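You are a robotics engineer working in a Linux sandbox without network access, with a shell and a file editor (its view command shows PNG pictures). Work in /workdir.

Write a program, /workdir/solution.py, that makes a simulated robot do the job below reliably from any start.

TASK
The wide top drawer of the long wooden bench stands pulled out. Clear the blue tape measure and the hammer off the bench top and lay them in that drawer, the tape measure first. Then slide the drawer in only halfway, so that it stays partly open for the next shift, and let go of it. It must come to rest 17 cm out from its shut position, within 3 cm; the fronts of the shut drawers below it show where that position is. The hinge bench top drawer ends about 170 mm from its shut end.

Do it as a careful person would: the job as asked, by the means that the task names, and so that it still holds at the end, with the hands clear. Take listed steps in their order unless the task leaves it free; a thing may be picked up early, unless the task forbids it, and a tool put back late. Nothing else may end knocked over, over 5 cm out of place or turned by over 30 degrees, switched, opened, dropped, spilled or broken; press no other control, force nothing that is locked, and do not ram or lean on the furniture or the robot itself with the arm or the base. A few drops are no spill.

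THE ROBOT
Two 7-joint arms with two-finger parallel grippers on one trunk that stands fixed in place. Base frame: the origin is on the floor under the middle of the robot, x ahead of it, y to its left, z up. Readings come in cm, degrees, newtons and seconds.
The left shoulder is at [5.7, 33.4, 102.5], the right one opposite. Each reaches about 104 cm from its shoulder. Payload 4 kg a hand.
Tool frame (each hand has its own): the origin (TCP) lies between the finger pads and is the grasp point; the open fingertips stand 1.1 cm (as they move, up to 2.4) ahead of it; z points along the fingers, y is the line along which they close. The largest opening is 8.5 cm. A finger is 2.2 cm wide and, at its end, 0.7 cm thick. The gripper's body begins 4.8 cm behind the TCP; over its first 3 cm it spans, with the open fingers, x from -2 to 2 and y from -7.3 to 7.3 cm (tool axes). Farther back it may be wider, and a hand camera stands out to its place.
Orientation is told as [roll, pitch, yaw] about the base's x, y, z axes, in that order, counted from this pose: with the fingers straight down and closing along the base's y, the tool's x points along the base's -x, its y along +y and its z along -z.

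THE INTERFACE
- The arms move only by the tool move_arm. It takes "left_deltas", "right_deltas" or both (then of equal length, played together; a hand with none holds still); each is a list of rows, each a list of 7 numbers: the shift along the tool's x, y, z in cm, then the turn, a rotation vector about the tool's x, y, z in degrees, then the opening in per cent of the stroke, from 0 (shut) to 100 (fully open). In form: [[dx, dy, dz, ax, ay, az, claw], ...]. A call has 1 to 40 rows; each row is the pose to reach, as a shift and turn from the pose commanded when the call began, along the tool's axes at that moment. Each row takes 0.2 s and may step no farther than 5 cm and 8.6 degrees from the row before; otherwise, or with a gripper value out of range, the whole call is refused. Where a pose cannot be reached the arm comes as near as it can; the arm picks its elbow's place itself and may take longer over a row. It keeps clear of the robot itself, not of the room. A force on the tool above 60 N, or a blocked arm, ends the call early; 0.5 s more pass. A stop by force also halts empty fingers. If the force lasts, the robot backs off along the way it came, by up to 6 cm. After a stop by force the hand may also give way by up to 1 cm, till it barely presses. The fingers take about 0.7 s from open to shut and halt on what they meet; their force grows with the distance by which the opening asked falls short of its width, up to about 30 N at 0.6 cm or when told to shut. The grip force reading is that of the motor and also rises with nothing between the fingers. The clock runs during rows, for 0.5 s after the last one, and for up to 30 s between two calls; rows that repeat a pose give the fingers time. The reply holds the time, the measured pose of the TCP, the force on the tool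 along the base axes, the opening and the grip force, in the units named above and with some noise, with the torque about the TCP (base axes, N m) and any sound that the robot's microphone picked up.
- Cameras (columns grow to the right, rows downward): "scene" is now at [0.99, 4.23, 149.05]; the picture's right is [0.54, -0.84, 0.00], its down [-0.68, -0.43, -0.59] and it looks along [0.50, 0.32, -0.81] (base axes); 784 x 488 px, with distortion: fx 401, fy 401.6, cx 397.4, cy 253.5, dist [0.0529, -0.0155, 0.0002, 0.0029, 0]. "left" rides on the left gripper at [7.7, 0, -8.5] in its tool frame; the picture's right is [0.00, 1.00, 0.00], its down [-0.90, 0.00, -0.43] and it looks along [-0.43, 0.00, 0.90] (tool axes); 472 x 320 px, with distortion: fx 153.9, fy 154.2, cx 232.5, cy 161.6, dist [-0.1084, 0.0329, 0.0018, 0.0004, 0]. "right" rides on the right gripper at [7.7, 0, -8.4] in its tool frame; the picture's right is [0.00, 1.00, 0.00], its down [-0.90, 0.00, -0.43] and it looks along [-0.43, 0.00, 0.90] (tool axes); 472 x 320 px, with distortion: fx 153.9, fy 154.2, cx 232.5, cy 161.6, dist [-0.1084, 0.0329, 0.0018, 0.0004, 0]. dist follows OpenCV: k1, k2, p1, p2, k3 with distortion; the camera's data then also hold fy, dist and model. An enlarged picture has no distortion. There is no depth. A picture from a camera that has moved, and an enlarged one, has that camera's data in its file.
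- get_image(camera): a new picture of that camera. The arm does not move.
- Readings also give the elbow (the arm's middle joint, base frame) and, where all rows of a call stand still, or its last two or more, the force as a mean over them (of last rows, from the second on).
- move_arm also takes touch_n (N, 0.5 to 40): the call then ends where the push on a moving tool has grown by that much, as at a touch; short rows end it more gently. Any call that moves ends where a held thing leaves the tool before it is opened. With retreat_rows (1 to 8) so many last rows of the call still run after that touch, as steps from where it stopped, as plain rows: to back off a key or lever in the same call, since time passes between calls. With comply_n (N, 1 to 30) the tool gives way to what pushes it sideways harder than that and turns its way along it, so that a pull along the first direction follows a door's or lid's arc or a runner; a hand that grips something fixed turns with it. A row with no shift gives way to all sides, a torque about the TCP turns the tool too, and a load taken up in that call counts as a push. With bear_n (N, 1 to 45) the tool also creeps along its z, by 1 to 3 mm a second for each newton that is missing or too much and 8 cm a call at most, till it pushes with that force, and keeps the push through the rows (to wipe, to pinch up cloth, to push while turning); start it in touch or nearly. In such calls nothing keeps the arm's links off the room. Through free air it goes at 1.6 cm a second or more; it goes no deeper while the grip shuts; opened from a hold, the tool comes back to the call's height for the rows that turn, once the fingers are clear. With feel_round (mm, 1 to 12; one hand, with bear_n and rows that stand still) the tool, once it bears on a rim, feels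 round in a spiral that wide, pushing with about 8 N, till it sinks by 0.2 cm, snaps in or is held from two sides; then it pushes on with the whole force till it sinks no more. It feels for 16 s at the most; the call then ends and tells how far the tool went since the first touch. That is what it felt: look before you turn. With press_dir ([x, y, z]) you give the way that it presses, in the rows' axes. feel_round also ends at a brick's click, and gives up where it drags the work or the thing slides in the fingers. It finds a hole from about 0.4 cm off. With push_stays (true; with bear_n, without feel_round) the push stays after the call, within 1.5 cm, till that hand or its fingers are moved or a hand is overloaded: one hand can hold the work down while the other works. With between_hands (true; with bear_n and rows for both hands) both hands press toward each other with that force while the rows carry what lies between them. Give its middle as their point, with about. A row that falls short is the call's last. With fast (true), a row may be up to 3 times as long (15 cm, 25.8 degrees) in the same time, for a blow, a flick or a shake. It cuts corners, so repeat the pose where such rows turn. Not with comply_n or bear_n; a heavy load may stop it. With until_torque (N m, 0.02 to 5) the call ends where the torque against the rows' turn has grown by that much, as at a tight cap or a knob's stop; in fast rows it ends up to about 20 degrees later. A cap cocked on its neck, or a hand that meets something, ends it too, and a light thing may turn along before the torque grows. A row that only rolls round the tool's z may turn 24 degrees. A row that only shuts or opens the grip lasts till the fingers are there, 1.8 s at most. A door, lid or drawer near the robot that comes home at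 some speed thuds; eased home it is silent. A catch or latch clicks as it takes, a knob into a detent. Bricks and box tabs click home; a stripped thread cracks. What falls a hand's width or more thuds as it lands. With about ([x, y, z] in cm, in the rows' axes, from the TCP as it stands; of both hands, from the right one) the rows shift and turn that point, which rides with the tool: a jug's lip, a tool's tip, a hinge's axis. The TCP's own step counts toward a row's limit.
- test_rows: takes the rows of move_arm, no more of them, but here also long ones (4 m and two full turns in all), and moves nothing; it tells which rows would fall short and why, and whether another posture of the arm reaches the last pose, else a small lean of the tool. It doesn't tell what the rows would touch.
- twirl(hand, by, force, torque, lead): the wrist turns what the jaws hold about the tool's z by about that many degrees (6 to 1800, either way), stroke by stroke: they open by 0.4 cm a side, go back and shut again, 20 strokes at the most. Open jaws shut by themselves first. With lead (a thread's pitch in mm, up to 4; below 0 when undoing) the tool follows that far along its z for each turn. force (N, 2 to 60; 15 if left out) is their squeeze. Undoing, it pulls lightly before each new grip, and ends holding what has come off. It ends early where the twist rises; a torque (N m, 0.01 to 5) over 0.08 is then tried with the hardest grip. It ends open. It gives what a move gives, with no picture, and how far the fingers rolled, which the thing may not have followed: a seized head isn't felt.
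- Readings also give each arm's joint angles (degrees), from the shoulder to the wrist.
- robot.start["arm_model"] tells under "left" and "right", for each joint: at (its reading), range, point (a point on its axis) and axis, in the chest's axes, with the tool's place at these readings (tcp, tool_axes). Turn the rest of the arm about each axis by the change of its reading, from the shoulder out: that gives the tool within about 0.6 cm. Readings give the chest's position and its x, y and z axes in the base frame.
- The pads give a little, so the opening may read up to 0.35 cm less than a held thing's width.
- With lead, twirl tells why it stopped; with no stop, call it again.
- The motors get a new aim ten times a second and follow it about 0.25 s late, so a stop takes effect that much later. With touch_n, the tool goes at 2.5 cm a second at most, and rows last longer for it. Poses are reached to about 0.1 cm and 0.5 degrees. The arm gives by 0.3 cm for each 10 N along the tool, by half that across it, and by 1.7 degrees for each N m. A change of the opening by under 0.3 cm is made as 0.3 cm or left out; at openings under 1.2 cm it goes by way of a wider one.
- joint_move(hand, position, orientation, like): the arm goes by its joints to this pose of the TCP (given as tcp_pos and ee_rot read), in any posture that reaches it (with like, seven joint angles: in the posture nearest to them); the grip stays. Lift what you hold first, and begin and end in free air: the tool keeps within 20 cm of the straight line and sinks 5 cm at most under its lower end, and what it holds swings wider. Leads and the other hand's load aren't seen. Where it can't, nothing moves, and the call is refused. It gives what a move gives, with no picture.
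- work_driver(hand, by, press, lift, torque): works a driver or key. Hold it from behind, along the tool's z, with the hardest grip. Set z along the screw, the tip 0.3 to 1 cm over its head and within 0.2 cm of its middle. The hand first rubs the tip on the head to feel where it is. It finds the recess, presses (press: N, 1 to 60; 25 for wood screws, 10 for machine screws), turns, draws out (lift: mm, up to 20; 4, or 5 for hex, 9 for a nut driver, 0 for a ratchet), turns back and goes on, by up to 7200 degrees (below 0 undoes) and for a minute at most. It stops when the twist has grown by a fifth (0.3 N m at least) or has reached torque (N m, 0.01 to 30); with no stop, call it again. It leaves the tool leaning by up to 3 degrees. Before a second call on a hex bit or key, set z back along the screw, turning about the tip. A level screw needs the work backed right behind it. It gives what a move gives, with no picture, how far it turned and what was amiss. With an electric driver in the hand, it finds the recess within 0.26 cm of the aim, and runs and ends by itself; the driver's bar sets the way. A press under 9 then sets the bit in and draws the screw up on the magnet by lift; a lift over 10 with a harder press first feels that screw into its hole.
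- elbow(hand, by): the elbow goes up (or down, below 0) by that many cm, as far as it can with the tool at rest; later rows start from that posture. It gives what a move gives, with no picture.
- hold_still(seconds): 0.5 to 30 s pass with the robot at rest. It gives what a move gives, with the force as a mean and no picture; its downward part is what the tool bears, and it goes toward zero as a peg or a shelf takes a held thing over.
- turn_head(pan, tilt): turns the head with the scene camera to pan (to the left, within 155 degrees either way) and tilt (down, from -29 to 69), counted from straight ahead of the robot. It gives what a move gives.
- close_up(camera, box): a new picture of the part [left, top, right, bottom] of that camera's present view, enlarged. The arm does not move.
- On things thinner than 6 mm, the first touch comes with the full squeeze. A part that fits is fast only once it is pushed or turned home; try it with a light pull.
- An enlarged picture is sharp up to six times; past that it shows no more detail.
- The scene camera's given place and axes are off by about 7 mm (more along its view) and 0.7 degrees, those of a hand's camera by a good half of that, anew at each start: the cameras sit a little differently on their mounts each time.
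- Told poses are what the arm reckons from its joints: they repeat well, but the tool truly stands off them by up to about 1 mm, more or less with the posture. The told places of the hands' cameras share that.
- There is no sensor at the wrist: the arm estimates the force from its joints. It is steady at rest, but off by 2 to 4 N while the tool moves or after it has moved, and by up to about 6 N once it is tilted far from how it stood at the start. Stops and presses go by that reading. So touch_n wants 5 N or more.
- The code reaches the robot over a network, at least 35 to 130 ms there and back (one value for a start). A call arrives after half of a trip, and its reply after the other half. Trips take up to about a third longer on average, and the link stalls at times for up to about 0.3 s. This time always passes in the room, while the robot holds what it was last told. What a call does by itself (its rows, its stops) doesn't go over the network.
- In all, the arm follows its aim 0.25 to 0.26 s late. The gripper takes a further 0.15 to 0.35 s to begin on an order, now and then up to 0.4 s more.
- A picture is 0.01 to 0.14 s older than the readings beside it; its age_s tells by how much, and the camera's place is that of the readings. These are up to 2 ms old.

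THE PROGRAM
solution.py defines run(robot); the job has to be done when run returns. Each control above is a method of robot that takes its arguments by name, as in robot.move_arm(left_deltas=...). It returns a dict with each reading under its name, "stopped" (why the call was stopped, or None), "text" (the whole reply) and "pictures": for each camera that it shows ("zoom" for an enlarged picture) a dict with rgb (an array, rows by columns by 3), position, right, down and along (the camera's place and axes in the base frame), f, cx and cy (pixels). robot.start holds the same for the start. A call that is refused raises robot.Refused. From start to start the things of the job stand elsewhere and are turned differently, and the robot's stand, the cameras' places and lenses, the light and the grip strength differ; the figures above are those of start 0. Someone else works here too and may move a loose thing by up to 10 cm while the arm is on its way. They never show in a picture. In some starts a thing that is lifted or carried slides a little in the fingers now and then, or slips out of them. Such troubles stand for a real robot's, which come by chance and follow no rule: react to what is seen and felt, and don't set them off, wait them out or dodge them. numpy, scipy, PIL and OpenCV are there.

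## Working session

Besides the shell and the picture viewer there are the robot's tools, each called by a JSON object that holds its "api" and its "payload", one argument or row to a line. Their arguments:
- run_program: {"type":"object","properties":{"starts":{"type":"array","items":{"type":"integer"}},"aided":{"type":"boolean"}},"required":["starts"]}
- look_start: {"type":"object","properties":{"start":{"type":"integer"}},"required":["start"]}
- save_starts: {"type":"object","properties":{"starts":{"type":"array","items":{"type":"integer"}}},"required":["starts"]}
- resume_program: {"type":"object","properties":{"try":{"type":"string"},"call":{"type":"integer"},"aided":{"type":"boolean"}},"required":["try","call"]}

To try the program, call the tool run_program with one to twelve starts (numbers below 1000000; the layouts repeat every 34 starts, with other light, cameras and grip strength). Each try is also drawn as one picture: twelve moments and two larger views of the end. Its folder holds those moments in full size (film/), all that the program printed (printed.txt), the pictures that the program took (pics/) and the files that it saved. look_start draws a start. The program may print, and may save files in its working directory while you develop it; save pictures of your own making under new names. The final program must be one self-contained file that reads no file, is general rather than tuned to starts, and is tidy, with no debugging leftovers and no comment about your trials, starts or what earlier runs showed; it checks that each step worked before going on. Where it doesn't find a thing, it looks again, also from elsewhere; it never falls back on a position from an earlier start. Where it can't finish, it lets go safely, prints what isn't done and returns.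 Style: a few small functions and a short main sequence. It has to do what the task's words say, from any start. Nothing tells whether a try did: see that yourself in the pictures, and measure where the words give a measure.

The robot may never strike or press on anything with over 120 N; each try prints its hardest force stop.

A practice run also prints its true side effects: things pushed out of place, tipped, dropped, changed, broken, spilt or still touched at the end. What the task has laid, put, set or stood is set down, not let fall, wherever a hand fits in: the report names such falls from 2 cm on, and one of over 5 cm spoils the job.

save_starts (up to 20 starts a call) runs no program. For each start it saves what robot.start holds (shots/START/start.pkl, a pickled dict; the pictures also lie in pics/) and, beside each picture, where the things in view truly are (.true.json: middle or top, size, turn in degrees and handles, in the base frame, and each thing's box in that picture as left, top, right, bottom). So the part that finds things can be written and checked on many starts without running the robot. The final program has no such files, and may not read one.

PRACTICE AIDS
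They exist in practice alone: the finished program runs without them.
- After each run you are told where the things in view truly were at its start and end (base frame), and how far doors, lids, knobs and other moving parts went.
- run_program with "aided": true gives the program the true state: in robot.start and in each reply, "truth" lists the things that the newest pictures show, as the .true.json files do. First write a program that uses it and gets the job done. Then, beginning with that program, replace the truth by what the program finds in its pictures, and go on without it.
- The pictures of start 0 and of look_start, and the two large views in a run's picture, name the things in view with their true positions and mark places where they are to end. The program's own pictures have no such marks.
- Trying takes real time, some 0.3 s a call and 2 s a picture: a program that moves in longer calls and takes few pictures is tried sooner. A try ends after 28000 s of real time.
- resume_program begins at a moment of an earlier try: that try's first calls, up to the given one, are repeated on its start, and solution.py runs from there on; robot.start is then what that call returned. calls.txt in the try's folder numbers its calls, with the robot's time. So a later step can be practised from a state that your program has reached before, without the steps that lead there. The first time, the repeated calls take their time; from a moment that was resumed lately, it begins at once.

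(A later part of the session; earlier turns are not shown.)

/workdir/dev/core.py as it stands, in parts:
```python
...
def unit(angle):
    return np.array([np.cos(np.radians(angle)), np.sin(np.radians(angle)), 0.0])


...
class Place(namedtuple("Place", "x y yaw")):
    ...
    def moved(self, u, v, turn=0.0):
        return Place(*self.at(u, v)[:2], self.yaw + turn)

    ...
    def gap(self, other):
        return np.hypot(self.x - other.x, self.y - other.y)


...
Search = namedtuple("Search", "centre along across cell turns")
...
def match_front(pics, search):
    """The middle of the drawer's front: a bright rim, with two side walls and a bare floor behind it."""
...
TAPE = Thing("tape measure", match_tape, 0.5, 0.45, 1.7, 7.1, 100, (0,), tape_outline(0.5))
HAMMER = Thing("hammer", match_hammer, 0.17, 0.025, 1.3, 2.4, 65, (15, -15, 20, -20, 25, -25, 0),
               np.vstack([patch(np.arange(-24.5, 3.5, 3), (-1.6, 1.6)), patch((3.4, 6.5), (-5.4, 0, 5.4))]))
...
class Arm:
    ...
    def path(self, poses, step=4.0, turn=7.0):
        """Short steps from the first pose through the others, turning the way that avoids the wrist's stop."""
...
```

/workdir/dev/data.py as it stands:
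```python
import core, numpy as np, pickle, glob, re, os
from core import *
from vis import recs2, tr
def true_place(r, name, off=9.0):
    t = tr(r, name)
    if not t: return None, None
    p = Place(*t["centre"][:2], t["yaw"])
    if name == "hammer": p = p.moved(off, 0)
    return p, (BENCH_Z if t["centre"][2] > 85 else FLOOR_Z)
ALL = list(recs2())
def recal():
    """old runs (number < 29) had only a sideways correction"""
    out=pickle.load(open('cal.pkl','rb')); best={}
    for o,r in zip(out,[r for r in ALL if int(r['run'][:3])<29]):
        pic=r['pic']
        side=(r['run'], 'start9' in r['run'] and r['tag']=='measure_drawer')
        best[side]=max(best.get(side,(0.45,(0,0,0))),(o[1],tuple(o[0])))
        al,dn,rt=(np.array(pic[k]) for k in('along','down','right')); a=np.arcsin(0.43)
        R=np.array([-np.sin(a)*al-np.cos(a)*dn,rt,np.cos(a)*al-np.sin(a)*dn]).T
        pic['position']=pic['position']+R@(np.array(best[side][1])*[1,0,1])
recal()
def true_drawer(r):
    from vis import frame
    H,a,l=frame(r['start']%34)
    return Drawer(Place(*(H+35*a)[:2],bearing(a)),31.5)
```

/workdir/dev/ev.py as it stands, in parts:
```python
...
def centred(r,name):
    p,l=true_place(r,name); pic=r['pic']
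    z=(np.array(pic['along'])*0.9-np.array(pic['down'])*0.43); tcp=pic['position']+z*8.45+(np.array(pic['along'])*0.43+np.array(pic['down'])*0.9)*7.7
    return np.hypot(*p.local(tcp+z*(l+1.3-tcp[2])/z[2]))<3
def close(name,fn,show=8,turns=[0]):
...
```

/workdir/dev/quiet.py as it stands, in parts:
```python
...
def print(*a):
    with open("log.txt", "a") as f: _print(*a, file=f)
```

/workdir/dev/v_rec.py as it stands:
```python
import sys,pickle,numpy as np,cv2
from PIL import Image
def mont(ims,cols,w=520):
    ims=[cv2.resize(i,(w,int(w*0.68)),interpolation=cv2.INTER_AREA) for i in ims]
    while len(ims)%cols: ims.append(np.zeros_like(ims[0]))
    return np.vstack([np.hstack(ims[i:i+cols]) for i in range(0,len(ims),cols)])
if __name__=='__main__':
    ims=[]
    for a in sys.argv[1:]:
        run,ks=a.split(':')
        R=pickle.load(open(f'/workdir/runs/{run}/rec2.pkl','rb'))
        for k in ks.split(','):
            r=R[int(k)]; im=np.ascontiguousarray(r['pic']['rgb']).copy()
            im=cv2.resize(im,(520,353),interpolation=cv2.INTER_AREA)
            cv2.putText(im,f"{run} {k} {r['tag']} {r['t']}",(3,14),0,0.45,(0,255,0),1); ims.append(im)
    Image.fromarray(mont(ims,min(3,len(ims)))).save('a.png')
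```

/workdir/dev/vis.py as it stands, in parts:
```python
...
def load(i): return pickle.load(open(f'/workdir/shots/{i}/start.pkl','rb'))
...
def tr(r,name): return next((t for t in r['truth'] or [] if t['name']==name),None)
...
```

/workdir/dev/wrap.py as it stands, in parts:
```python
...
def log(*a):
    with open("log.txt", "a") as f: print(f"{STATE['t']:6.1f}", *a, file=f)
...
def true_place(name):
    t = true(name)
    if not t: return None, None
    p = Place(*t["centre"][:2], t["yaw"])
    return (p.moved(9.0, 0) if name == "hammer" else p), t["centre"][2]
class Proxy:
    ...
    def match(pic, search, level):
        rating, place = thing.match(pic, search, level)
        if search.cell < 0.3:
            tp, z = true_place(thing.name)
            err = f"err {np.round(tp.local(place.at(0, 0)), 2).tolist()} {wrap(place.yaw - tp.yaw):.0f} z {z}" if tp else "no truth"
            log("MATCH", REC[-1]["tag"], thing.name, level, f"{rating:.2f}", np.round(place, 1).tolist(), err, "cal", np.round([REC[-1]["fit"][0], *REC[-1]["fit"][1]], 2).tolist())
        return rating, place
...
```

{"api": "run_program", "payload": {
  "starts": [3,6,17,9,26,27,29,30,2,15,16,28],
  "aided": true
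}}

```text
start 3: the program ran to its end; ended at 121 s after 48 calls; force stops 0; side effects: none; picture: runs/029_start3/film.png
truly, at the start (base frame, cm): tape measure middle [54.8, 56.6, 91.7], turned -120.0 degrees; hinge bench top drawer inside top [47.5, 72.0, 73.2], turned -90.0 degrees; hammer middle [67.6, 54.9, 91.6], turned -88.0 degrees; hinge bench top drawer middle [41.3, 72.0, 75.7], slid to 33.0 (shut 0.0, open 42.9); steel cup hinge middle [60.1, -5.9, 90.8], turned 46.0 degrees; steel cup hinge middle [59.9, 20.0, 90.8], turned 153.0 degrees; steel butt hinge middle [65.0, 5.0, 90.4], turned 47.0 degrees; steel cup hinge middle [79.8, -2.0, 90.8], turned -174.0 degrees
truly, at the end (base frame, cm): tape measure middle [50.6, 51.6, 74.9], turned -122.0 degrees; hammer middle [51.2, 92.6, 74.8], turned -76.0 degrees; hinge bench top drawer middle [56.8, 72.0, 75.7], slid to 17.52 (shut 0.0, open 42.9); steel butt hinge middle [60.0, 75.0, 90.4], turned 177.0 degrees; steel cup hinge middle [67.0, 80.1, 90.8], turned 91.0 degrees
truly, parts that move: hinge bench top drawer slides from 0 (shut) to 429 (open) mm: 330 at the start, 175.2 to 330 on the way, 175.2 at the end; hinge bench third drawer slides from 0 (shut) to 429 (open) mm: 0 at the start, 0 to 0 on the way, 0 at the end; first drawer slide inner rail slides from 0 (shut) to 280 (open) mm: 0 at the start, 0 to 0 on the way, 0 at the end

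start 6: the program ran to its end; ended at 123 s after 44 calls; force stops 0; side effects: none; picture: runs/029_start6/film.png
truly, at the start (base frame, cm): tape measure middle [64.8, 46.6, 91.7], turned -120.0 degrees; hinge bench top drawer inside top [57.5, 62.0, 73.2], turned -90.0 degrees; hammer middle [69.8, 25.1, 91.5], turned -12.0 degrees; hinge bench top drawer middle [51.3, 62.0, 75.7], slid to 33.0 (shut 0.0, open 42.9); steel cup hinge middle [69.9, 10.0, 90.8], turned 153.0 degrees
truly, at the end (base frame, cm): tape measure middle [58.4, 34.6, 74.9], turned -119.0 degrees; hammer middle [61.6, 75.1, 74.8], turned -74.0 degrees; hinge bench top drawer middle [67.2, 62.0, 75.7], slid to 17.15 (shut 0.0, open 42.9); steel butt hinge middle [70.0, 65.0, 90.4], turned 177.0 degrees; steel cup hinge middle [77.0, 70.1, 90.8], turned 91.0 degrees
truly, parts that move: hinge bench top drawer slides from 0 (shut) to 429 (open) mm: 330 at the start, 171.5 to 330 on the way, 171.5 at the end; hinge bench third drawer slides from 0 (shut) to 429 (open) mm: 0 at the start, 0 to 0 on the way, 0 at the end

start 17: the program ran to its end; ended at 123 s after 43 calls; force stops 0; side effects: none; picture: runs/029_start17/film.png
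truly, at the start (base frame, cm): tape measure middle [59.8, 51.6, 91.7], turned -120.0 degrees; hinge bench top drawer inside top [52.5, 67.0, 73.2], turned -90.0 degrees; hammer middle [65.2, 30.3, 91.5], turned -14.0 degrees; hinge bench top drawer middle [46.3, 67.0, 75.7], slid to 33.0 (shut 0.0, open 42.9); steel cup hinge middle [64.9, 15.0, 90.8], turned 153.0 degrees; steel butt hinge middle [65.0, 70.0, 90.4], turned 177.0 degrees; steel cup hinge middle [65.1, -10.9, 90.8], turned 46.0 degrees; steel butt hinge middle [70.0, 0.0, 90.4], turned 47.0 degrees
truly, at the end (base frame, cm): tape measure middle [56.7, 38.3, 74.9], turned -120.0 degrees; hammer middle [58.4, 75.4, 74.8], turned -74.0 degrees; hinge bench top drawer middle [62.5, 67.0, 75.7], slid to 16.86 (shut 0.0, open 42.9); steel butt hinge middle [65.0, 70.0, 90.4], turned 177.0 degrees; steel cup hinge middle [72.0, 75.1, 90.8], turned 91.0 degrees
truly, parts that move: hinge bench top drawer slides from 0 (shut) to 429 (open) mm: 330 at the start, 168.6 to 330.1 on the way, 168.6 at the end; hinge bench third drawer slides from 0 (shut) to 429 (open) mm: 0 at the start, 0 to 0 on the way, 0 at the end

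start 9: the program ran to its end; ended at 171 s after 65 calls; force stops 0; side effects: none; picture: runs/029_start9/film.png
truly, at the start (base frame, cm): tape measure middle [71.7, -12.9, 91.7], turned -165.0 degrees; hinge bench top drawer inside top [77.4, 3.2, 73.2], turned -135.0 degrees; hammer middle [58.6, -32.5, 91.5], turned -44.0 degrees; hinge bench top drawer middle [73.0, 7.6, 75.7], slid to 33.0 (shut 0.0, open 42.9); steel cup hinge middle [49.4, -42.3, 90.8], turned 108.0 degrees; steel butt hinge middle [42.4, -56.6, 90.4], turned 2.0 degrees
truly, at the end (base frame, cm): tape measure middle [56.9, -21.4, 74.9], turned -164.0 degrees; hammer middle [73.7, -4.0, 74.8], turned -105.0 degrees; hinge bench top drawer middle [84.4, -3.8, 75.7], slid to 16.95 (shut 0.0, open 42.9); steel cup hinge middle [31.3, -60.8, 90.8], turned 1.0 degrees; steel butt hinge middle [42.4, -56.6, 90.4], turned 2.0 degrees; steel butt hinge middle [88.4, -3.5, 90.4], turned 132.0 degrees; steel cup hinge middle [49.4, -42.3, 90.8], turned 108.0 degrees; steel cup hinge middle [97.0, -4.8, 90.8], turned 46.0 degrees; steel cup hinge middle [48.0, -72.0, 90.8], turned 141.0 degrees
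truly, parts that move: hinge bench top drawer slides from 0 (shut) to 429 (open) mm: 330 at the start, 169.5 to 330 on the way, 169.5 at the end; hinge bench third drawer slides from 0 (shut) to 429 (open) mm: 0 at the start, 0 to 0 on the way, 0 at the end

start 26: the program ran to its end; ended at 124 s after 48 calls; force stops 0; side effects: none; picture: runs/029_start26/film.png
truly, at the start (base frame, cm): tape measure middle [69.8, 51.6, 91.7], turned -120.0 degrees; hinge bench top drawer inside top [62.5, 67.0, 73.2], turned -90.0 degrees; hammer middle [75.5, 27.9, 91.5], turned 24.0 degrees; hinge bench top drawer middle [56.3, 67.0, 75.7], slid to 33.0 (shut 0.0, open 42.9)
truly, at the end (base frame, cm): tape measure middle [66.7, 38.2, 74.9], turned -121.0 degrees; hammer middle [67.5, 65.8, 74.8], turned 76.0 degrees; hinge bench top drawer middle [72.4, 67.0, 75.7], slid to 16.91 (shut 0.0, open 42.9); steel butt hinge middle [75.0, 70.0, 90.4], turned 177.0 degrees; steel cup hinge middle [82.0, 75.1, 90.8], turned 91.0 degrees
truly, parts that move: hinge bench top drawer slides from 0 (shut) to 429 (open) mm: 330 at the start, 169.1 to 330 on the way, 169.1 at the end; hinge bench third drawer slides from 0 (shut) to 429 (open) mm: 0 at the start, 0 to 0 on the way, 0 at the end; first drawer slide inner rail slides from 0 (shut) to 280 (open) mm: 0 at the start, 0 to 0 on the way, 0 at the end; second drawer slide inner rail slides from 0 (shut) to 280 (open) mm: 0 at the start, 0 to 0 on the way, 0 at the end

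start 27: the program ran to its end; ended at 124 s after 43 calls; force stops 0; side effects: none; picture: runs/029_start27/film.png
truly, at the start (base frame, cm): tape measure middle [59.8, 51.6, 91.7], turned -120.0 degrees; hinge bench top drawer inside top [52.5, 67.0, 73.2], turned -90.0 degrees; hammer middle [64.8, 32.8, 91.5], turned 8.0 degrees; hinge bench top drawer middle [46.3, 67.0, 75.7], slid to 33.0 (shut 0.0, open 42.9); steel cup hinge middle [64.9, 15.0, 90.8], turned 153.0 degrees; steel cup hinge middle [65.1, -10.9, 90.8], turned 46.0 degrees; steel butt hinge middle [70.0, 0.0, 90.4], turned 47.0 degrees; steel butt hinge middle [65.0, 70.0, 90.4], turned 177.0 degrees
truly, at the end (base frame, cm): tape measure middle [56.6, 38.6, 74.9], turned -119.0 degrees; hammer middle [51.0, 54.0, 74.8], turned 75.0 degrees; hinge bench top drawer middle [62.3, 67.0, 75.7], slid to 17.04 (shut 0.0, open 42.9); steel butt hinge middle [65.0, 70.0, 90.4], turned 177.0 degrees; steel cup hinge middle [72.0, 75.1, 90.8], turned 91.0 degrees
truly, parts that move: hinge bench top drawer slides from 0 (shut) to 429 (open) mm: 330 at the start, 170.4 to 330 on the way, 170.4 at the end; hinge bench third drawer slides from 0 (shut) to 429 (open) mm: 0 at the start, 0 to 0 on the way, 0 at the end

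start 29: the program ran to its end; ended at 123 s after 43 calls; force stops 0; side effects: none; picture: runs/029_start29/film.png
truly, at the start (base frame, cm): tape measure middle [64.8, 46.6, 91.7], turned -120.0 degrees; hinge bench top drawer inside top [57.5, 62.0, 73.2], turned -90.0 degrees; hammer middle [82.0, 33.0, 91.6], turned -165.0 degrees; hinge bench top drawer middle [51.3, 62.0, 75.7], slid to 33.0 (shut 0.0, open 42.9); steel cup hinge middle [69.9, 10.1, 90.8], turned 153.0 degrees; steel butt hinge middle [70.0, 65.0, 90.4], turned 177.0 degrees; steel cup hinge middle [70.1, -15.9, 90.8], turned 46.0 degrees; steel butt hinge middle [75.0, -5.0, 90.4], turned 47.0 degrees
truly, at the end (base frame, cm): tape measure middle [58.9, 34.1, 74.9], turned -119.0 degrees; hammer middle [64.2, 61.2, 74.8], turned 105.0 degrees; hinge bench top drawer middle [67.4, 62.0, 75.7], slid to 16.87 (shut 0.0, open 42.9); steel butt hinge middle [70.0, 65.0, 90.4], turned 177.0 degrees; steel cup hinge middle [77.0, 70.2, 90.8], turned 91.0 degrees
truly, parts that move: hinge bench top drawer slides from 0 (shut) to 429 (open) mm: 330 at the start, 168.7 to 330 on the way, 168.7 at the end; hinge bench third drawer slides from 0 (shut) to 429 (open) mm: 0 at the start, 0 to 0 on the way, 0 at the end

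start 30: the program ran to its end; ended at 126 s after 43 calls; force stops 0; side effects: none; picture: runs/029_start30/film.png
truly, at the start (base frame, cm): tape measure middle [64.8, 46.6, 91.7], turned -120.0 degrees; hinge bench top drawer inside top [57.5, 62.0, 73.2], turned -90.0 degrees; hammer middle [82.0, 33.0, 91.6], turned -165.0 degrees; hinge bench top drawer middle [51.3, 62.0, 75.7], slid to 33.0 (shut 0.0, open 42.9); steel cup hinge middle [69.9, 10.0, 90.8], turned 153.0 degrees; steel butt hinge middle [75.0, -5.0, 90.4], turned 47.0 degrees; steel cup hinge middle [70.1, -15.9, 90.8], turned 46.0 degrees; steel butt hinge middle [70.0, 65.0, 90.4], turned 177.0 degrees
truly, at the end (base frame, cm): tape measure middle [59.0, 33.7, 74.9], turned -121.0 degrees; hammer middle [62.1, 74.7, 74.8], turned -91.0 degrees; hinge bench top drawer middle [67.3, 62.0, 75.7], slid to 16.98 (shut 0.0, open 42.9); steel butt hinge middle [70.0, 65.0, 90.4], turned 177.0 degrees; steel cup hinge middle [77.0, 70.1, 90.8], turned 91.0 degrees
truly, parts that move: hinge bench top drawer slides from 0 (shut) to 429 (open) mm: 330 at the start, 169.8 to 330 on the way, 169.8 at the end; hinge bench third drawer slides from 0 (shut) to 429 (open) mm: 0 at the start, 0 to 0 on the way, 0 at the end

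start 2: the program ran to its end; ended at 120 s after 43 calls; force stops 0; side effects: none; picture: runs/029_start2/film.png
truly, at the start (base frame, cm): tape measure middle [64.8, 46.6, 91.7], turned -120.0 degrees; hinge bench top drawer inside top [57.5, 62.0, 73.2], turned -90.0 degrees; hammer middle [79.7, 37.7, 91.6], turned -88.0 degrees; hinge bench top drawer middle [51.3, 62.0, 75.7], slid to 33.0 (shut 0.0, open 42.9); steel butt hinge middle [70.0, 65.0, 90.4], turned 177.0 degrees; steel cup hinge middle [69.9, 10.0, 90.8], turned 153.0 degrees; steel cup hinge middle [70.1, -15.9, 90.8], turned 46.0 degrees; steel butt hinge middle [75.0, -5.0, 90.4], turned 47.0 degrees
truly, at the end (base frame, cm): tape measure middle [57.8, 34.2, 74.9], turned -119.0 degrees; hammer middle [61.3, 70.9, 74.8], turned -75.0 degrees; hinge bench top drawer middle [67.0, 62.0, 75.7], slid to 17.33 (shut 0.0, open 42.9); steel butt hinge middle [70.0, 65.0, 90.4], turned 177.0 degrees; steel cup hinge middle [77.0, 70.1, 90.8], turned 91.0 degrees
truly, parts that move: hinge bench top drawer slides from 0 (shut) to 429 (open) mm: 330 at the start, 173.3 to 330 on the way, 173.3 at the end; hinge bench third drawer slides from 0 (shut) to 429 (open) mm: 0 at the start, 0 to 0 on the way, 0 at the end

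start 15: the program ran to its end; ended at 117 s after 42 calls; force stops 0; side effects: none; picture: runs/029_start15/film.png
truly, at the start (base frame, cm): tape measure middle [69.8, 51.6, 91.7], turned -120.0 degrees; hinge bench top drawer inside top [62.5, 67.0, 73.2], turned -90.0 degrees; hammer middle [81.4, 38.2, 91.6], turned -90.0 degrees; hinge bench top drawer middle [56.3, 67.0, 75.7], slid to 33.0 (shut 0.0, open 42.9); steel cup hinge middle [74.9, 15.0, 90.8], turned 153.0 degrees; steel cup hinge middle [75.1, -10.9, 90.8], turned 46.0 degrees; steel butt hinge middle [80.0, 0.0, 90.4], turned 47.0 degrees
truly, at the end (base frame, cm): tape measure middle [63.6, 32.6, 74.9], turned -119.0 degrees; hammer middle [66.9, 58.5, 74.8], turned -91.0 degrees; hinge bench top drawer middle [72.5, 67.0, 75.7], slid to 16.8 (shut 0.0, open 42.9); steel butt hinge middle [75.0, 70.0, 90.4], turned 177.0 degrees; steel cup hinge middle [82.0, 75.1, 90.8], turned 91.0 degrees
truly, parts that move: hinge bench top drawer slides from 0 (shut) to 429 (open) mm: 330 at the start, 168 to 330 on the way, 168 at the end; hinge bench third drawer slides from 0 (shut) to 429 (open) mm: 0 at the start, 0 to 0 on the way, 0 at the end

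start 16: the program ran to its end; ended at 140 s after 49 calls; force stops 0; side effects: none; picture: runs/029_start16/film.png
truly, at the start (base frame, cm): tape measure middle [59.8, 51.6, 91.7], turned -120.0 degrees; hinge bench top drawer inside top [52.5, 67.0, 73.2], turned -90.0 degrees; hammer middle [72.7, 43.7, 91.6], turned 92.0 degrees; hinge bench top drawer middle [46.3, 67.0, 75.7], slid to 33.0 (shut 0.0, open 42.9); steel cup hinge middle [64.9, 15.0, 90.8], turned 153.0 degrees; steel butt hinge middle [70.0, 0.0, 90.4], turned 47.0 degrees; steel cup hinge middle [65.1, -10.9, 90.8], turned 46.0 degrees
truly, at the end (base frame, cm): tape measure middle [56.0, 39.5, 74.9], turned -120.0 degrees; hammer middle [58.3, 63.2, 74.8], turned 105.0 degrees; hinge bench top drawer middle [62.0, 67.0, 75.7], slid to 17.34 (shut 0.0, open 42.9); steel butt hinge middle [65.0, 70.0, 90.4], turned 177.0 degrees; steel cup hinge middle [72.0, 75.1, 90.8], turned 91.0 degrees
truly, parts that move: hinge bench top drawer slides from 0 (shut) to 429 (open) mm: 330 at the start, 173.4 to 330.3 on the way, 173.4 at the end; hinge bench third drawer slides from 0 (shut) to 429 (open) mm: 0 at the start, 0 to 0 on the way, 0 at the end

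start 28: the program ran to its end; ended at 139 s after 53 calls; force stops 0; side effects: none; picture: runs/029_start28/film.png
truly, at the start (base frame, cm): tape measure middle [59.8, 51.6, 91.7], turned -120.0 degrees; hinge bench top drawer inside top [52.5, 67.0, 73.2], turned -90.0 degrees; hammer middle [77.0, 38.0, 91.6], turned -165.0 degrees; hinge bench top drawer middle [46.3, 67.0, 75.7], slid to 33.0 (shut 0.0, open 42.9); steel cup hinge middle [65.1, -10.9, 90.8], turned 46.0 degrees; steel cup hinge middle [64.9, 15.1, 90.8], turned 153.0 degrees; steel butt hinge middle [70.0, 0.0, 90.4], turned 47.0 degrees
truly, at the end (base frame, cm): tape measure middle [57.9, 38.5, 74.9], turned -121.0 degrees; hammer middle [55.0, 63.6, 74.8], turned -104.0 degrees; hinge bench top drawer middle [62.4, 67.0, 75.7], slid to 16.88 (shut 0.0, open 42.9); steel butt hinge middle [65.0, 70.0, 90.4], turned 177.0 degrees; steel cup hinge middle [72.0, 75.2, 90.8], turned 91.0 degrees
truly, parts that move: hinge bench top drawer slides from 0 (shut) to 429 (open) mm: 330 at the start, 168.8 to 330 on the way, 168.8 at the end; hinge bench third drawer slides from 0 (shut) to 429 (open) mm: 0 at the start, 0 to 0 on the way, 0 at the end
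```

```bash
cd /workdir/runs; cat > ../dev/summ.py <<'EOF'
import sys,glob,re
for d in sorted(sum((glob.glob(f'/workdir/runs/{p}*') for p in sys.argv[1:]),[])):
    out=[]
    for l in open(d+'/log.txt'):
        w=l.split()
        if len(w)<2: continue
        if w[1]=='MATCH':
            m=re.search(r'MATCH (\S+) (tape measure|hammer) (\S+) (\S+) \[.*?\] (?:err \[(\S+), (\S+)\] (\S+) z (\S+)|no truth)',l)
            tag,name,level,s,u,v,t,z=m.groups()
            ok=z is not None and (float(z)>85)==(float(level)>85) and abs(float(u))<2.5 and abs(float(v))<2.5
            k=('c' if tag.startswith('pick') else 'b' if level=='90.0' else 'd')
            out.append(f"{k}{s[1:]}({float(u):.1f},{float(v):.1f},{t})" if ok else f"{k}x{s[1:]}")
        elif w[1]=='PLAN': out.append(re.search(r'\(.*?\)',l).group(0).replace(' ',''))
        elif w[1]=='PICK': out.append('+' if w[-1]=='True' else 'FAIL')
        elif w[1]=='STOWED': out.append('|')
        elif w[1]=='FRONT': out.append('F'+w[3])
        elif w[1]=='EDGE': out.append(f'E{w[2][1:]}={w[4]}')
        elif 'leav' in l or 'slip' in l or 'left the' in l: out.append('SLIP')
    print(d.split('/')[-1],' '.join(out))
EOF
python3 ../dev/summ.py 029; tail -14 029_start9/log.txt | cut -c1-200
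```

```text
029_start15 F3.40 F1.57 E.63=32.0 b.86(-0.2,0.4,-2) dx.07 (180,5,0) c.82(-0.6,-0.0,-2) + bx.03 d.75(-0.2,0.4,-2) | b.55(-0.0,0.3,0) dx.01 (0,5,15) c.45(0.5,-0.1,0) + bx.00 d.29(0.5,0.2,-2) | F1.70 E.60=32.8 F2.04 E.44=16.2
029_start16 F3.13 F1.93 E.70=33.8 b.88(-0.0,-0.1,-2) dx.09 (0,0,0) c.80(0.1,-0.4,-2) + bx.01 d.77(-0.2,-0.1,-2) | b.34(0.3,0.3,-2) dx.01 (180,0,15) cx.01 FAIL b.34(-0.0,0.2,-0) dx.01 (180,0,15) c.19(-0.4,-0.1,-0) + bx.00 d.57(0.3,-0.1,2) | F1.42 E.65=33.0 F2.06 E.62=17.3
029_start17 F2.66 F2.05 E.64=33.2 b.84(-0.2,0.2,-2) dx.07 (0,0,0) c.72(0.3,-0.0,-2) + SLIP bx.20 d.61(-0.4,0.2,-2) | b.37(-0.0,0.2,-2) dx.03 (0,5,15) c.17(0.1,0.2,-2) + SLIP bx.07 dx.02 bx.00 d.51(0.0,0.2,-2) | F1.56 E.62=32.8 F2.06 E.56=17.0
029_start2 F3.49 F2.05 E.62=33.5 b.83(-0.2,0.1,-2) dx.08 (0,0,0) c.76(0.3,0.2,-2) + bx.02 d.72(-0.3,-0.1,-2) | b.28(-0.5,-0.1,0) dx.09 (0,0,15) c.19(0.2,-0.1,0) + bx.00 d.28(-0.0,-0.3,-2) | F1.44 E.60=33.0 F2.03 E.49=17.0
029_start26 F3.59 F1.68 E.63=32.8 b.87(-0.3,0.2,-1) dx.08 (180,5,0) cx.25 FAIL b.88(-0.4,0.1,0) dx.00 (180,15,0) c.83(-0.2,0.1,0) + SLIP bx.23 d.63(-0.3,0.2,0) | b.33(0.1,-0.1,-2) dx.01 (0,15,-15) c.04(0.2,-0.3,-2) + bx.00 d.52(0.7,-0.1,4) | F1.67 E.60=33.0 F2.08 E.55=16.8
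029_start27 F2.74 F1.81 E.62=33.2 b.87(-0.1,0.1,-1) dx.09 (0,0,0) c.81(0.0,-0.1,-1) + bx.02 d.74(-0.2,0.3,1) | b.39(-0.1,0.3,1) dx.01 (0,10,15) c.16(-0.2,0.5,1) + bx.00 d.34(0.3,0.0,2) | F1.47 E.61=33.0 F1.99 E.64=17.0
029_start28 F2.72 F1.99 E.68=33.0 b.88(-0.3,0.1,2) dx.09 (0,0,0) c.82(-0.0,-0.2,2) + SLIP bx.23 d.64(-0.2,0.4,-0) | b.30(-0.2,0.0,-0) dx.03 (180,5,15) c.10(-0.4,-0.2,-0) + SLIP b.30(-0.1,-0.1,-0) dx.03 (180,5,15) c.12(-0.4,-0.4,-0) + SLIP bx.05 dx.15 bx.00 d.27(-0.1,0.1,-1) | F1.65 E.68=33.0 F2.12 E.57=16.8
029_start29 F2.89 F2.11 E.64=33.2 b.87(-0.2,0.1,-1) dx.09 (0,0,0) c.79(-0.1,0.1,-1) + bx.00 d.75(-0.4,0.0,1) | b.38(0.1,-0.2,0) dx.05 (180,10,15) c.12(0.6,-0.3,0) + bx.00 d.43(0.2,-0.3,2) | F1.54 E.62=32.8 F2.07 E.56=16.7
029_start3 F2.37 F1.07 E.56=34.0 F3.38 F1.44 E.65=34.0 b.88(-0.3,0.2,-2) dx.07 (0,0,0) c.83(-0.1,-0.0,-2) + SLIP bx.24 d.60(-0.5,-0.2,-4) | b.27(0.0,0.2,0) dx.01 (0,0,15) c.30(0.2,-0.5,0) + bx.00 d.34(-0.2,-0.0,0) | F1.44 E.62=32.5 F2.03 E.55=17.5
029_start30 F2.97 F1.87 E.59=33.0 b.82(-0.2,0.4,2) dx.08 (0,0,0) c.77(0.0,0.3,2) + bx.01 d.72(-0.2,0.3,-0) | b.49(-0.3,0.1,1) dx.05 (180,5,-15) c.12(0.0,-0.2,1) + bx.00 d.32(0.3,0.4,-1) | F1.51 E.58=32.8 F2.05 E.42=16.5
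029_start6 F4.68 F1.98 E.64=33.2 b.85(-0.2,0.2,-2) dx.09 (0,0,0) c.76(0.4,-0.1,-2) + bx.02 d.75(-0.3,0.0,-2) | b.42(-0.3,0.1,-2) dx.05 (0,15,15) c.11(0.3,-0.0,-2) + bx.00 d.40(0.2,0.0,-2) | F1.52 E.60=32.8 F2.03 E.54=17.0
029_start9 F3.76 F1.86 E.60=32.8 b.87(0.1,0.1,-2) dx.09 (180,10,0) c.82(-0.3,-0.0,-2) + SLIP b.86(0.1,0.1,-1) dx.09 (180,10,0) + SLIP b.86(-0.0,0.1,-0) dx.09 (180,10,0) c.81(-0.2,0.0,-0) + SLIP bx.25 d.48(-0.1,-0.0,-7) bx.00 d.77(-0.3,0.1,-2) | b.29(-0.2,-0.3,-2) dx.01 (0,0,15) c.21(0.1,0.0,-2) + bx.00 d.33(0.1,0.4,-4) | F1.67 E.60=33.0 F2.24 E.57=17.0
 139.3 FRONT 1 1.67 err [0.4, 0.0] 0.0 now 32.99
 139.3 EDGE 0.60 opening 33.0
 144.7    l n18 [50.7, 30.1, 87.4] a[45,0,-35] F[-1.8, 0.0, -2.6] T[-0.22, -0.41, 0.39] w 8.51 q[-42, 31, -34, 124, -51, 17, 18] 
 147.1    l n4 [50.7, 30.1, 87.4] a[45,0,-35] F[-1.6, -0.1, -2.5] T[-0.2, -0.39, 0.39] w 3.81 q[-42, 31, -34, 124, -51, 17, 18] 
 151.9    l n3 [54.2, 26.5, 80.0] a[45,0,-35] F[1.1, -1.2, -1.2] T[0.01, -0.15, 0.07] w 3.81 q[-41, 50, -46, 122, -53, -5, 22] 
 153.9    l n4 [54.2, 26.5, 80.0] a[46,-1,-35] F[1.4, -0.7, 0.0] T[-0.47, 0.34, 0.28] w 0.99 q[-41, 50, -45, 122, -53, -4, 22] 
 161.1    l n33 [65.5, 15.1, 80.0] a[45,-0,-35] F[0.6, 2.9, -2.3] T[-0.54, 0.0, 0.65] w 0.99 q[-5, 48, -18, 101, -59, 10, 7] 
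 162.8    l n4 [65.4, 14.9, 80.0] a[44,1,-35] F[1.2, -2.5, -2.6] T[-0.04, -0.1, 0.28] w 3.85 q[-5, 48, -19, 101, -58, 10, 8] 
 164.9    l n7 [62.2, 18.2, 100.0] a[44,1,-35] F[0.3, 1.4, -1.6] T[-0.32, -0.32, 0.18] w 3.85 q[4, 23, 2, 97, -39, 39, -20] 
 167.1    l n4 [62.2, 18.2, 100.0] a[44,1,-35] F[0.4, 0.2, -0.9] T[-0.29, -0.25, 0.04] w 8.51 q[4, 23, 2, 97, -39, 39, -20] 
 170.4    l n14 [68.6, 12.4, 110.0] a[-45,15,-0] F[-0.8, -0.6, -1.3] T[0.03, -0.29, 0.06] w 8.51 q[13, 42, -4, 36, -4, 89, 29] 
 170.4 FRONT 1 2.24 err [0.3, 0.2] 0.0 now 16.95
 170.4 EDGE 0.57 opening 17.0
 170.4 END 10.558436223
```

```bash
cd /workdir/runs; grep -h -i "leav\|slip\|left the" 029_*/log.txt | cut -c1-260; echo; grep -v "^ *[0-9.]*    [lr] " 029_start9/log.txt | cut -c1-170 | sed -n 1,32p; grep MATCH 029_start16/log.txt | cut -c1-170;  grep MATCH 029_start28/log.txt | cut -c1-170 | tail -4
```

```text
  40.5    l n36 [40.3, 38.4, 85.5] a[-120,-0,0] F[-0.3, -0.6, -0.8] T[0.09, -0.02, -0.13] w 0.0 q[-20, 23, -14, 120, 9, 38, 120] ['heard: thud', 'stopped in row 32 (left hand): the held thing left the tool; the commanded pose is now the measured one']
  73.2    l n9 [43.1, 66.3, 80.5] a[-75,5,15] F[-1.1, -0.2, -0.4] T[-0.14, -0.13, 0.04] w 0.0 q[-68, 42, -27, 106, 12, 26, 114] ['stopped in row 9 (left hand): the held thing left the tool; the commanded pose is now the measured one']
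  45.3    l n38 [48.0, 38.5, 79.2] a[61,15,-0] F[-2.2, 0.4, 6.9] T[0.03, -0.05, 0.03] w 0.0 q[15, 35, 19, 119, 7, 20, -68] ['heard: thud', 'stopped in row 38 (left hand): the held thing left the tool; the commanded pose is now the measured one']
  41.0    l n36 [41.0, 39.0, 79.0] a[-120,-0,0] F[-0.3, 1.5, 10.0] T[0.23, 0.45, 0.04] w 2.57 q[-17, 32, -10, 123, 13, 26, 117] ['stopped in row 36 (left hand): the held thing left the tool; the commanded pose is now the measured one']
  65.3    l n40 [68.4, 33.3, 100.6] a[14,5,15] F[1.7, -0.3, -0.5] T[0.09, 0.38, -0.02] w 0.0 q[9, 47, 5, 45, 12, 89, -20] ['stopped in row 6 (left hand): the held thing left the tool; the commanded pose is now the measured one']
  93.5    l n40 [38.2, 54.6, 82.4] a[75,5,15] F[0.3, -0.4, 0.4] T[0.1, 0.32, -0.11] w 0.0 q[-9, 36, 21, 109, 2, 46, -49] ['stopped in row 40 (left hand): the held thing left the tool; the commanded pose is now the measured one']
  41.9    l n31 [34.8, 51.7, 88.4] a[-120,-0,0] F[-0.1, 0.6, -1.6] T[0.01, -0.15, -0.03] w 2.83 q[-45, 19, -14, 119, 7, 43, 146] ['heard: thud', 'stopped in row 26 (left hand): the held thing left the tool; the commanded pose is now the measured one']
  38.5    r n36 [70.7, -13.0, 99.6] a[14,10,0] F[-0.4, -0.7, 2.1] T[0.18, 0.04, 0.13] w 2.09 q[3, 53, -45, 44, 37, 83, -19] ['stopped in row 5 (right hand): the held thing left the tool; the commanded pose is now the measured one']
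  54.7    r n37 [70.2, -13.2, 98.6] a[12,10,0] F[-1.5, 0.2, 1.1] T[0.04, -0.18, 0.0] w 0.0 q[2, 52, -45, 47, 38, 81, -22] ['stopped in row 5 (right hand): the held thing left the tool; the commanded pose is now the measured one']
  76.2    r n36 [46.5, -10.7, 87.1] a[15,10,-0] F[-2.4, 1.5, 1.4] T[-0.14, -0.26, -0.02] w 1.96 q[0, 35, -45, 108, 42, 44, -53] ['heard: thud', 'stopped in row 31 (right hand): the held thing left the tool; the commanded pose is now the measured one']

  15.6 FRONT 3 3.76 err [-0.1, -0.7] 1.0 now 33.0
  19.7 FRONT 1 1.86 err [0.1, 0.3] 0.0 now 33.0
  19.7 EDGE 0.60 opening 32.8
  27.5 MATCH seek tape measure 90.0 0.87 [71.6, -13.0, 193.5] err [0.15, 0.08] -2 z 91.7 cal [0.84, 0.2, -0.1, 0.3]
  27.5 MATCH seek tape measure 73.2 0.09 [69.2, -10.5, 261.0] err [1.78, -2.92] 66 z 91.7 cal [0.84, 0.2, -0.1, 0.3]
  27.5 PLAN right (180, 10, 0) [-14.0, -32.0] -120
  31.8 MATCH pick4.5 tape measure 90.0 0.82 [72.0, -12.8, 193.5] err [-0.33, -0.03] -2 z 91.7 cal [0.84, 0.2, -0.1, 0.3]
  36.8 PICK tape measure True
  44.7 MATCH seek tape measure 90.0 0.86 [71.4, -13.0, 192.0] err [0.06, 0.06] -1 z 91.7 cal [0.84, 0.2, -0.1, 0.3]
  44.7 MATCH seek tape measure 73.2 0.09 [69.5, -10.0, 245.0] err [1.21, -3.22] 52 z 91.7 cal [0.84, 0.2, -0.1, 0.3]
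  44.7 PLAN right (180, 10, 0) [-14.0, -32.0] -120
  53.0 PICK tape measure True
  60.7 MATCH seek tape measure 90.0 0.86 [71.1, -13.1, 190.5] err [-0.01, 0.13] -0 z 91.7 cal [0.84, 0.2, -0.1, 0.3]
  60.7 MATCH seek tape measure 73.2 0.09 [69.0, -10.3, 245.0] err [1.56, -3.03] 54 z 91.7 cal [0.84, 0.2, -0.1, 0.3]
  60.7 PLAN right (180, 10, 0) [-14.0, -32.0] -120
  64.4 MATCH pick4.5 tape measure 90.0 0.81 [71.4, -13.0, 190.5] err [-0.25, 0.02] -0 z 91.7 cal [0.84, 0.2, -0.1, 0.3]
  69.2 PICK tape measure True
  83.1 MATCH seek tape measure 90.0 0.25 [71.0, -41.9, 49.5] err [-15.76, 37.62] -146 z 74.9 cal [0.84, 0.2, -0.1, 0.3]
  83.1 MATCH seek tape measure 73.2 0.48 [45.6, -10.1, 189.0] err [-0.06, -0.02] -7 z 74.9 cal [0.84, 0.2, -0.1, 0.3]
  91.1 MATCH seek tape measure 90.0 0.00 [56.3, -22.4, 37.0] err [-6.99, 14.83] -159 z 74.9 cal [0.51, 0.5, 0.5, -0.2]
  91.1 MATCH seek tape measure 73.2 0.77 [45.8, -10.1, 193.5] err [-0.33, 0.05] -2 z 74.9 cal [0.51, 0.5, 0.5, -0.2]
  91.1 STOWED tape measure
  98.4 MATCH seek hammer 90.0 0.29 [64.7, -38.8, -46.5] err [-0.25, -0.33] -2 z 91.5 cal [0.84, 0.2, -0.1, 0.3]
  98.4 MATCH seek hammer 73.2 0.01 [44.3, -2.7, 257.5] err [-39.94, 11.51] -58 z 91.5 cal [0.84, 0.2, -0.1, 0.3]
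  98.4 PLAN right (0, 0, 15) [-11.0, -16.0] -60
 104.0 MATCH pick4.5 hammer 90.0 0.21 [65.2, -38.8, -46.5] err [0.13, 0.01] -2 z 91.5 cal [0.84, 0.2, -0.1, 0.3]
 111.0 PICK hammer True
 135.8 MATCH seek hammer 90.0 0.00 [53.8, -27.0, 187.5] err [26.36, 0.73] -68 z 74.8 cal [0.51, 0.5, 0.5, -0.2]
 135.8 MATCH seek hammer 73.2 0.33 [60.3, -1.6, 251.0] err [0.11, 0.42] -4 z 74.8 cal [0.51, 0.5, 0.5, -0.2]
 135.8 STOWED hammer
 139.3 FRONT 1 1.67 err [0.4, 0.0] 0.0 now 32.99
 139.3 EDGE 0.60 opening 33.0
  22.3 MATCH seek tape measure 90.0 0.88 [59.7, 51.7, 238.5] err [-0.01, -0.11] -2 z 91.7 cal [0.74, -0.1, 0.6, 1.0]
  22.3 MATCH seek tape measure 73.2 0.09 [56.5, 52.2, 291.5] err [1.1, -3.19] 52 z 91.7 cal [0.74, -0.1, 0.6, 1.0]
  28.4 MATCH pick4.5 tape measure 90.0 0.80 [59.4, 51.7, 238.5] err [0.1, -0.36] -2 z 91.7 cal [0.74, -0.1, 0.6, 1.0]
  50.8 MATCH seek tape measure 90.0 0.01 [53.9, 31.6, 142.0] err [0.13, 15.64] -98 z 74.9 cal [0.74, -0.1, 0.6, 1.0]
  50.8 MATCH seek tape measure 73.2 0.77 [40.4, 39.8, 238.5] err [-0.21, -0.15] -2 z 74.9 cal [0.74, -0.1, 0.6, 1.0]
  54.0 MATCH seek hammer 90.0 0.34 [72.1, 53.0, 90.5] err [0.28, 0.26] -2 z 91.6 cal [0.74, -0.1, 0.6, 1.0]
  54.0 MATCH seek hammer 73.2 0.01 [33.4, 43.7, 305.5] err [-7.61, 39.25] -146 z 91.6 cal [0.74, -0.1, 0.6, 1.0]
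  61.0 MATCH pick4.5 hammer 90.0 0.01 [74.4, 53.2, 90.5] err [0.36, -6.86] -8 z 91.6 cal [0.74, -0.1, 0.6, 1.0]
  70.0 MATCH seek hammer 90.0 0.34 [67.4, 51.9, 97.5] err [-0.0, 0.24] -0 z 91.6 cal [0.76, 0.0, 0.5, 1.0]
  70.0 MATCH seek hammer 73.2 0.01 [34.2, 44.0, 305.0] err [-3.21, 34.24] -153 z 91.6 cal [0.76, 0.0, 0.5, 1.0]
  76.7 MATCH pick4.5 hammer 90.0 0.19 [67.8, 51.6, 97.5] err [-0.36, -0.12] -0 z 91.6 cal [0.9, 0.1, 0.4, 1.0]
 104.3 MATCH seek hammer 90.0 0.00 [55.4, 30.2, 231.0] err [-44.17, -3.68] 126 z 74.8 cal [0.9, 0.1, 0.4, 1.0]
 104.3 MATCH seek hammer 73.2 0.57 [40.4, 72.2, 106.5] err [0.31, -0.11] 2 z 74.8 cal [0.9, 0.1, 0.4, 1.0]
 102.3 MATCH seek hammer 90.0 0.05 [66.9, 20.3, 244.0] err [26.3, 37.39] -12 z 74.8 cal [0.78, -0.1, 0.5, -0.1]
 102.3 MATCH seek hammer 73.2 0.15 [31.2, 45.7, 93.5] err [10.31, -3.41] -162 z 74.8 cal [0.78, -0.1, 0.5, -0.1]
 105.7 MATCH seek hammer 90.0 0.00 [56.0, 54.7, 172.0] err [-4.42, 18.46] -84 z 74.8 cal [0.78, -0.1, 0.5, -0.1]
 105.7 MATCH seek hammer 73.2 0.27 [37.1, 55.0, 255.0] err [-0.13, 0.09] -1 z 74.8 cal [0.78, -0.1, 0.5, -0.1]
```

```bash
cd /workdir/dev; python3 - <<'EOF'
import pickle
for run in ('029_start16','029_start26','029_start28','029_start9','029_start15'):
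    print(run,[(k,r['tag']) for k,r in enumerate(pickle.load(open(f'/workdir/runs/{run}/rec2.pkl','rb')))])
EOF
python3 v_rec.py 029_start16:5,7 029_start26:7 029_start28:8 029_start9:7 029_start15:2
```

```text
029_start16 [(0, 'measure_drawer'), (1, 'seek'), (2, 'pick4.5'), (3, 'seek'), (4, 'seek'), (5, 'pick4.5'), (6, 'seek'), (7, 'pick4.5'), (8, 'seek'), (9, 'measure_drawer'), (10, 'measure_drawer')]
029_start26 [(0, 'measure_drawer'), (1, 'seek'), (2, 'pick4.5'), (3, 'seek'), (4, 'pick4.5'), (5, 'seek'), (6, 'seek'), (7, 'pick4.5'), (8, 'seek'), (9, 'measure_drawer'), (10, 'measure_drawer')]
029_start28 [(0, 'measure_drawer'), (1, 'seek'), (2, 'pick4.5'), (3, 'seek'), (4, 'seek'), (5, 'pick4.5'), (6, 'seek'), (7, 'pick4.5'), (8, 'seek'), (9, 'seek'), (10, 'measure_drawer'), (11, 'measure_drawer')]
029_start9 [(0, 'measure_drawer'), (1, 'seek'), (2, 'pick4.5'), (3, 'seek'), (4, 'seek'), (5, 'pick4.5'), (6, 'seek'), (7, 'seek'), (8, 'seek'), (9, 'pick4.5'), (10, 'seek'), (11, 'measure_drawer'), (12, 'measure_drawer')]
029_start15 [(0, 'measure_drawer'), (1, 'seek'), (2, 'pick4.5'), (3, 'seek'), (4, 'seek'), (5, 'pick4.5'), (6, 'seek'), (7, 'measure_drawer'), (8, 'measure_drawer')]
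```

View /workdir/dev/a.png

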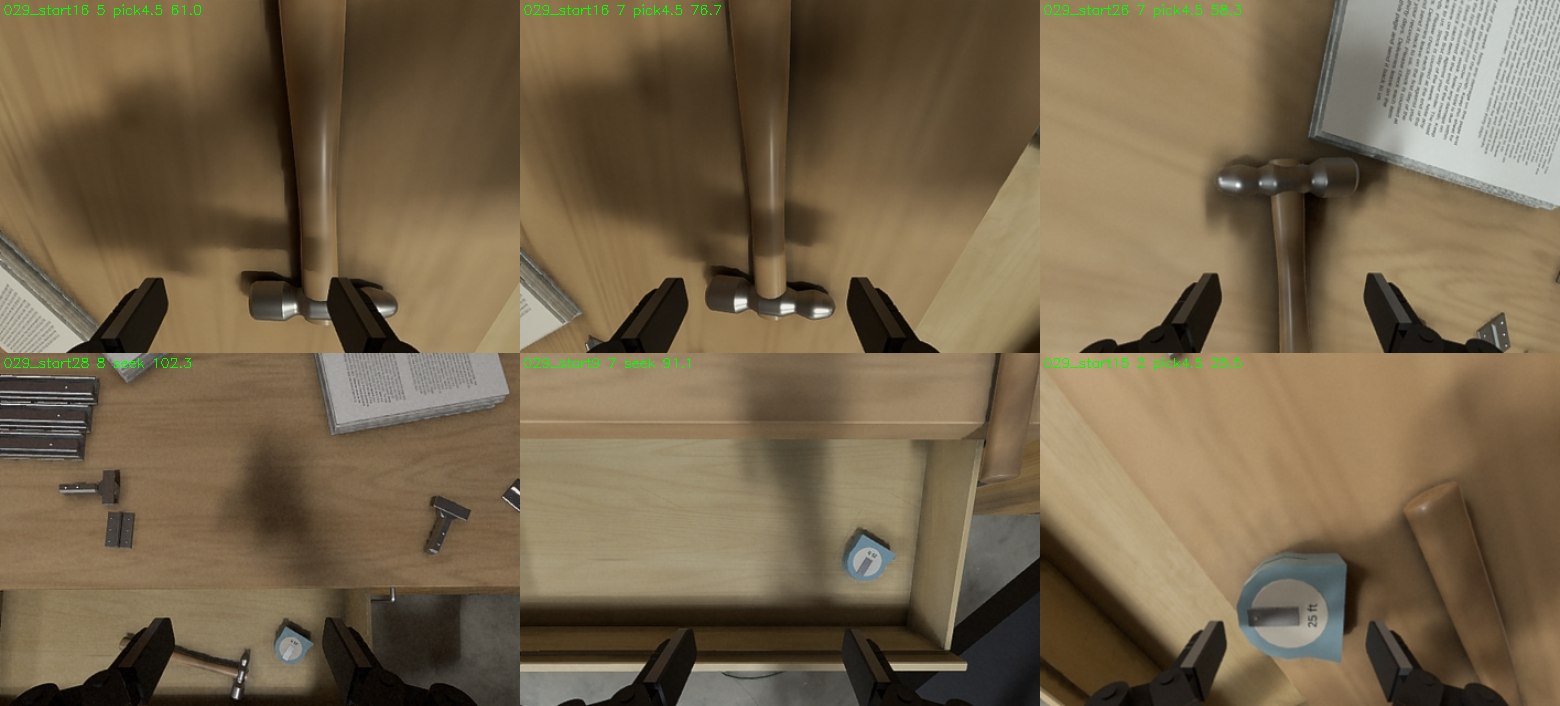

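```bash
cd /workdir/dev; cat > t_false.py <<'EOF'
from ev import *
def fr(i):
    r=ALL[i]; e=true_drawer(r).edge; out=[]
    s,f=match_front([r['pic']],Search(e.moved(-24,0),18,18,0.25,np.arange(-5,5.1,1))); out.append(s)
    for m in ((-24,35,0),(-24,-35,0),(15,0,0),(-24,0,20),(-24,0,90)):
        s,f=match_front([r['pic']],Search(e.moved(*m),18,18,0.25,np.arange(-5,5.1,1))); out.append(s)
    return out
def cl(a):
    i,name=a; r=ALL[i]; p,l=true_place(r,name); rng=np.random.default_rng(i); out=[]
    th=HAMMER if name=='hammer' else TAPE
    for k in range(12):
        d=rng.uniform(3.5,10)*unit(rng.uniform(0,360)); c=p.moved(*d[:2],rng.normal()*6)
        s,q=th.match(r['pic'],Search(c,3,3,0.12,[0]),l); out.append((s,q.gap(c),q.gap(p)))
    return out
with Pool(2) as P:
    idx=[i for i,r in enumerate(ALL) if r['tag']=='measure_drawer']
    R=np.array(P.map(fr,idx[::2])); print('front true min',np.sort(R[:,0])[:5].round(2),'false max',R[:,1:].max(0).round(2))
    for name in ('hammer','tape measure'):
        idx=[(i,name) for i,r in enumerate(ALL) if r['tag']=='pick4.5' and r['thing']==name and tr(r,name) and centred(r,name)]
        R=np.vstack(P.map(cl,idx)); m=R[:,1]<2.5
        print(name,len(R),m.sum(),np.sort(R[m,0])[::-1][:12].round(3))
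EOF
time python3 t_false.py; python3 - <<'EOF'
import sys; sys.path.insert(0,'/workdir/dev')
import os; os.chdir('/workdir/dev')
from ev import *
close('hammer',match_hammer,show=6)
EOF
```

```text
front true min [1.44 1.47 1.47 1.48 1.49] false max [1.41 1.35 0.59 0.59 0.23]
hammer 492 129 [0.018 0.016 0.013 0.012 0.01  0.009 0.009 0.008 0.008 0.008 0.007 0.006]
tape measure 492 15 [0.225 0.224 0.181 0.161 0.156 0.151 0.129 0.123 0.121 0.115 0.103 0.082]
pick10 36 score min/p10/med [0.06 0.09 0.21] mean [ 0.02 -0.01 -0.04] sd [0.41 0.25 1.77] max [0.96 0.67 3.83]
pick4.5 41 score min/p10/med [0.02 0.06 0.14] mean [ 0.02 -0.09  0.1 ] sd [0.42 0.21 1.6 ] max [1.05 0.51 3.22]
   011_start12 7 pick4.5 [ 0.26  1.05 -0.02  0.72]
   011_start12 6 pick10 [0.28 0.96 0.41 1.01]
   029_start30 5 pick4.5 [ 0.09  0.87  0.01 -1.36]
   011_start7 10 pick4.5 [ 0.07  0.78 -0.1   1.53]
   029_start29 5 pick4.5 [ 0.08  0.76 -0.14 -2.03]
   012_start17 6 pick10 [ 0.11 -0.75 -0.31  2.49]
   029_start26 7 pick4.5 [ 0.02  0.54 -0.07 -3.22]
   011_start5 10 pick4.5 [ 0.03 -0.37  0.11  0.11]
   012_start22 7 pick4.5 [ 0.05 -0.02 -0.24 -2.97]
real	1m23.663s
user	2m27.486s
sys	0m5.158s
```

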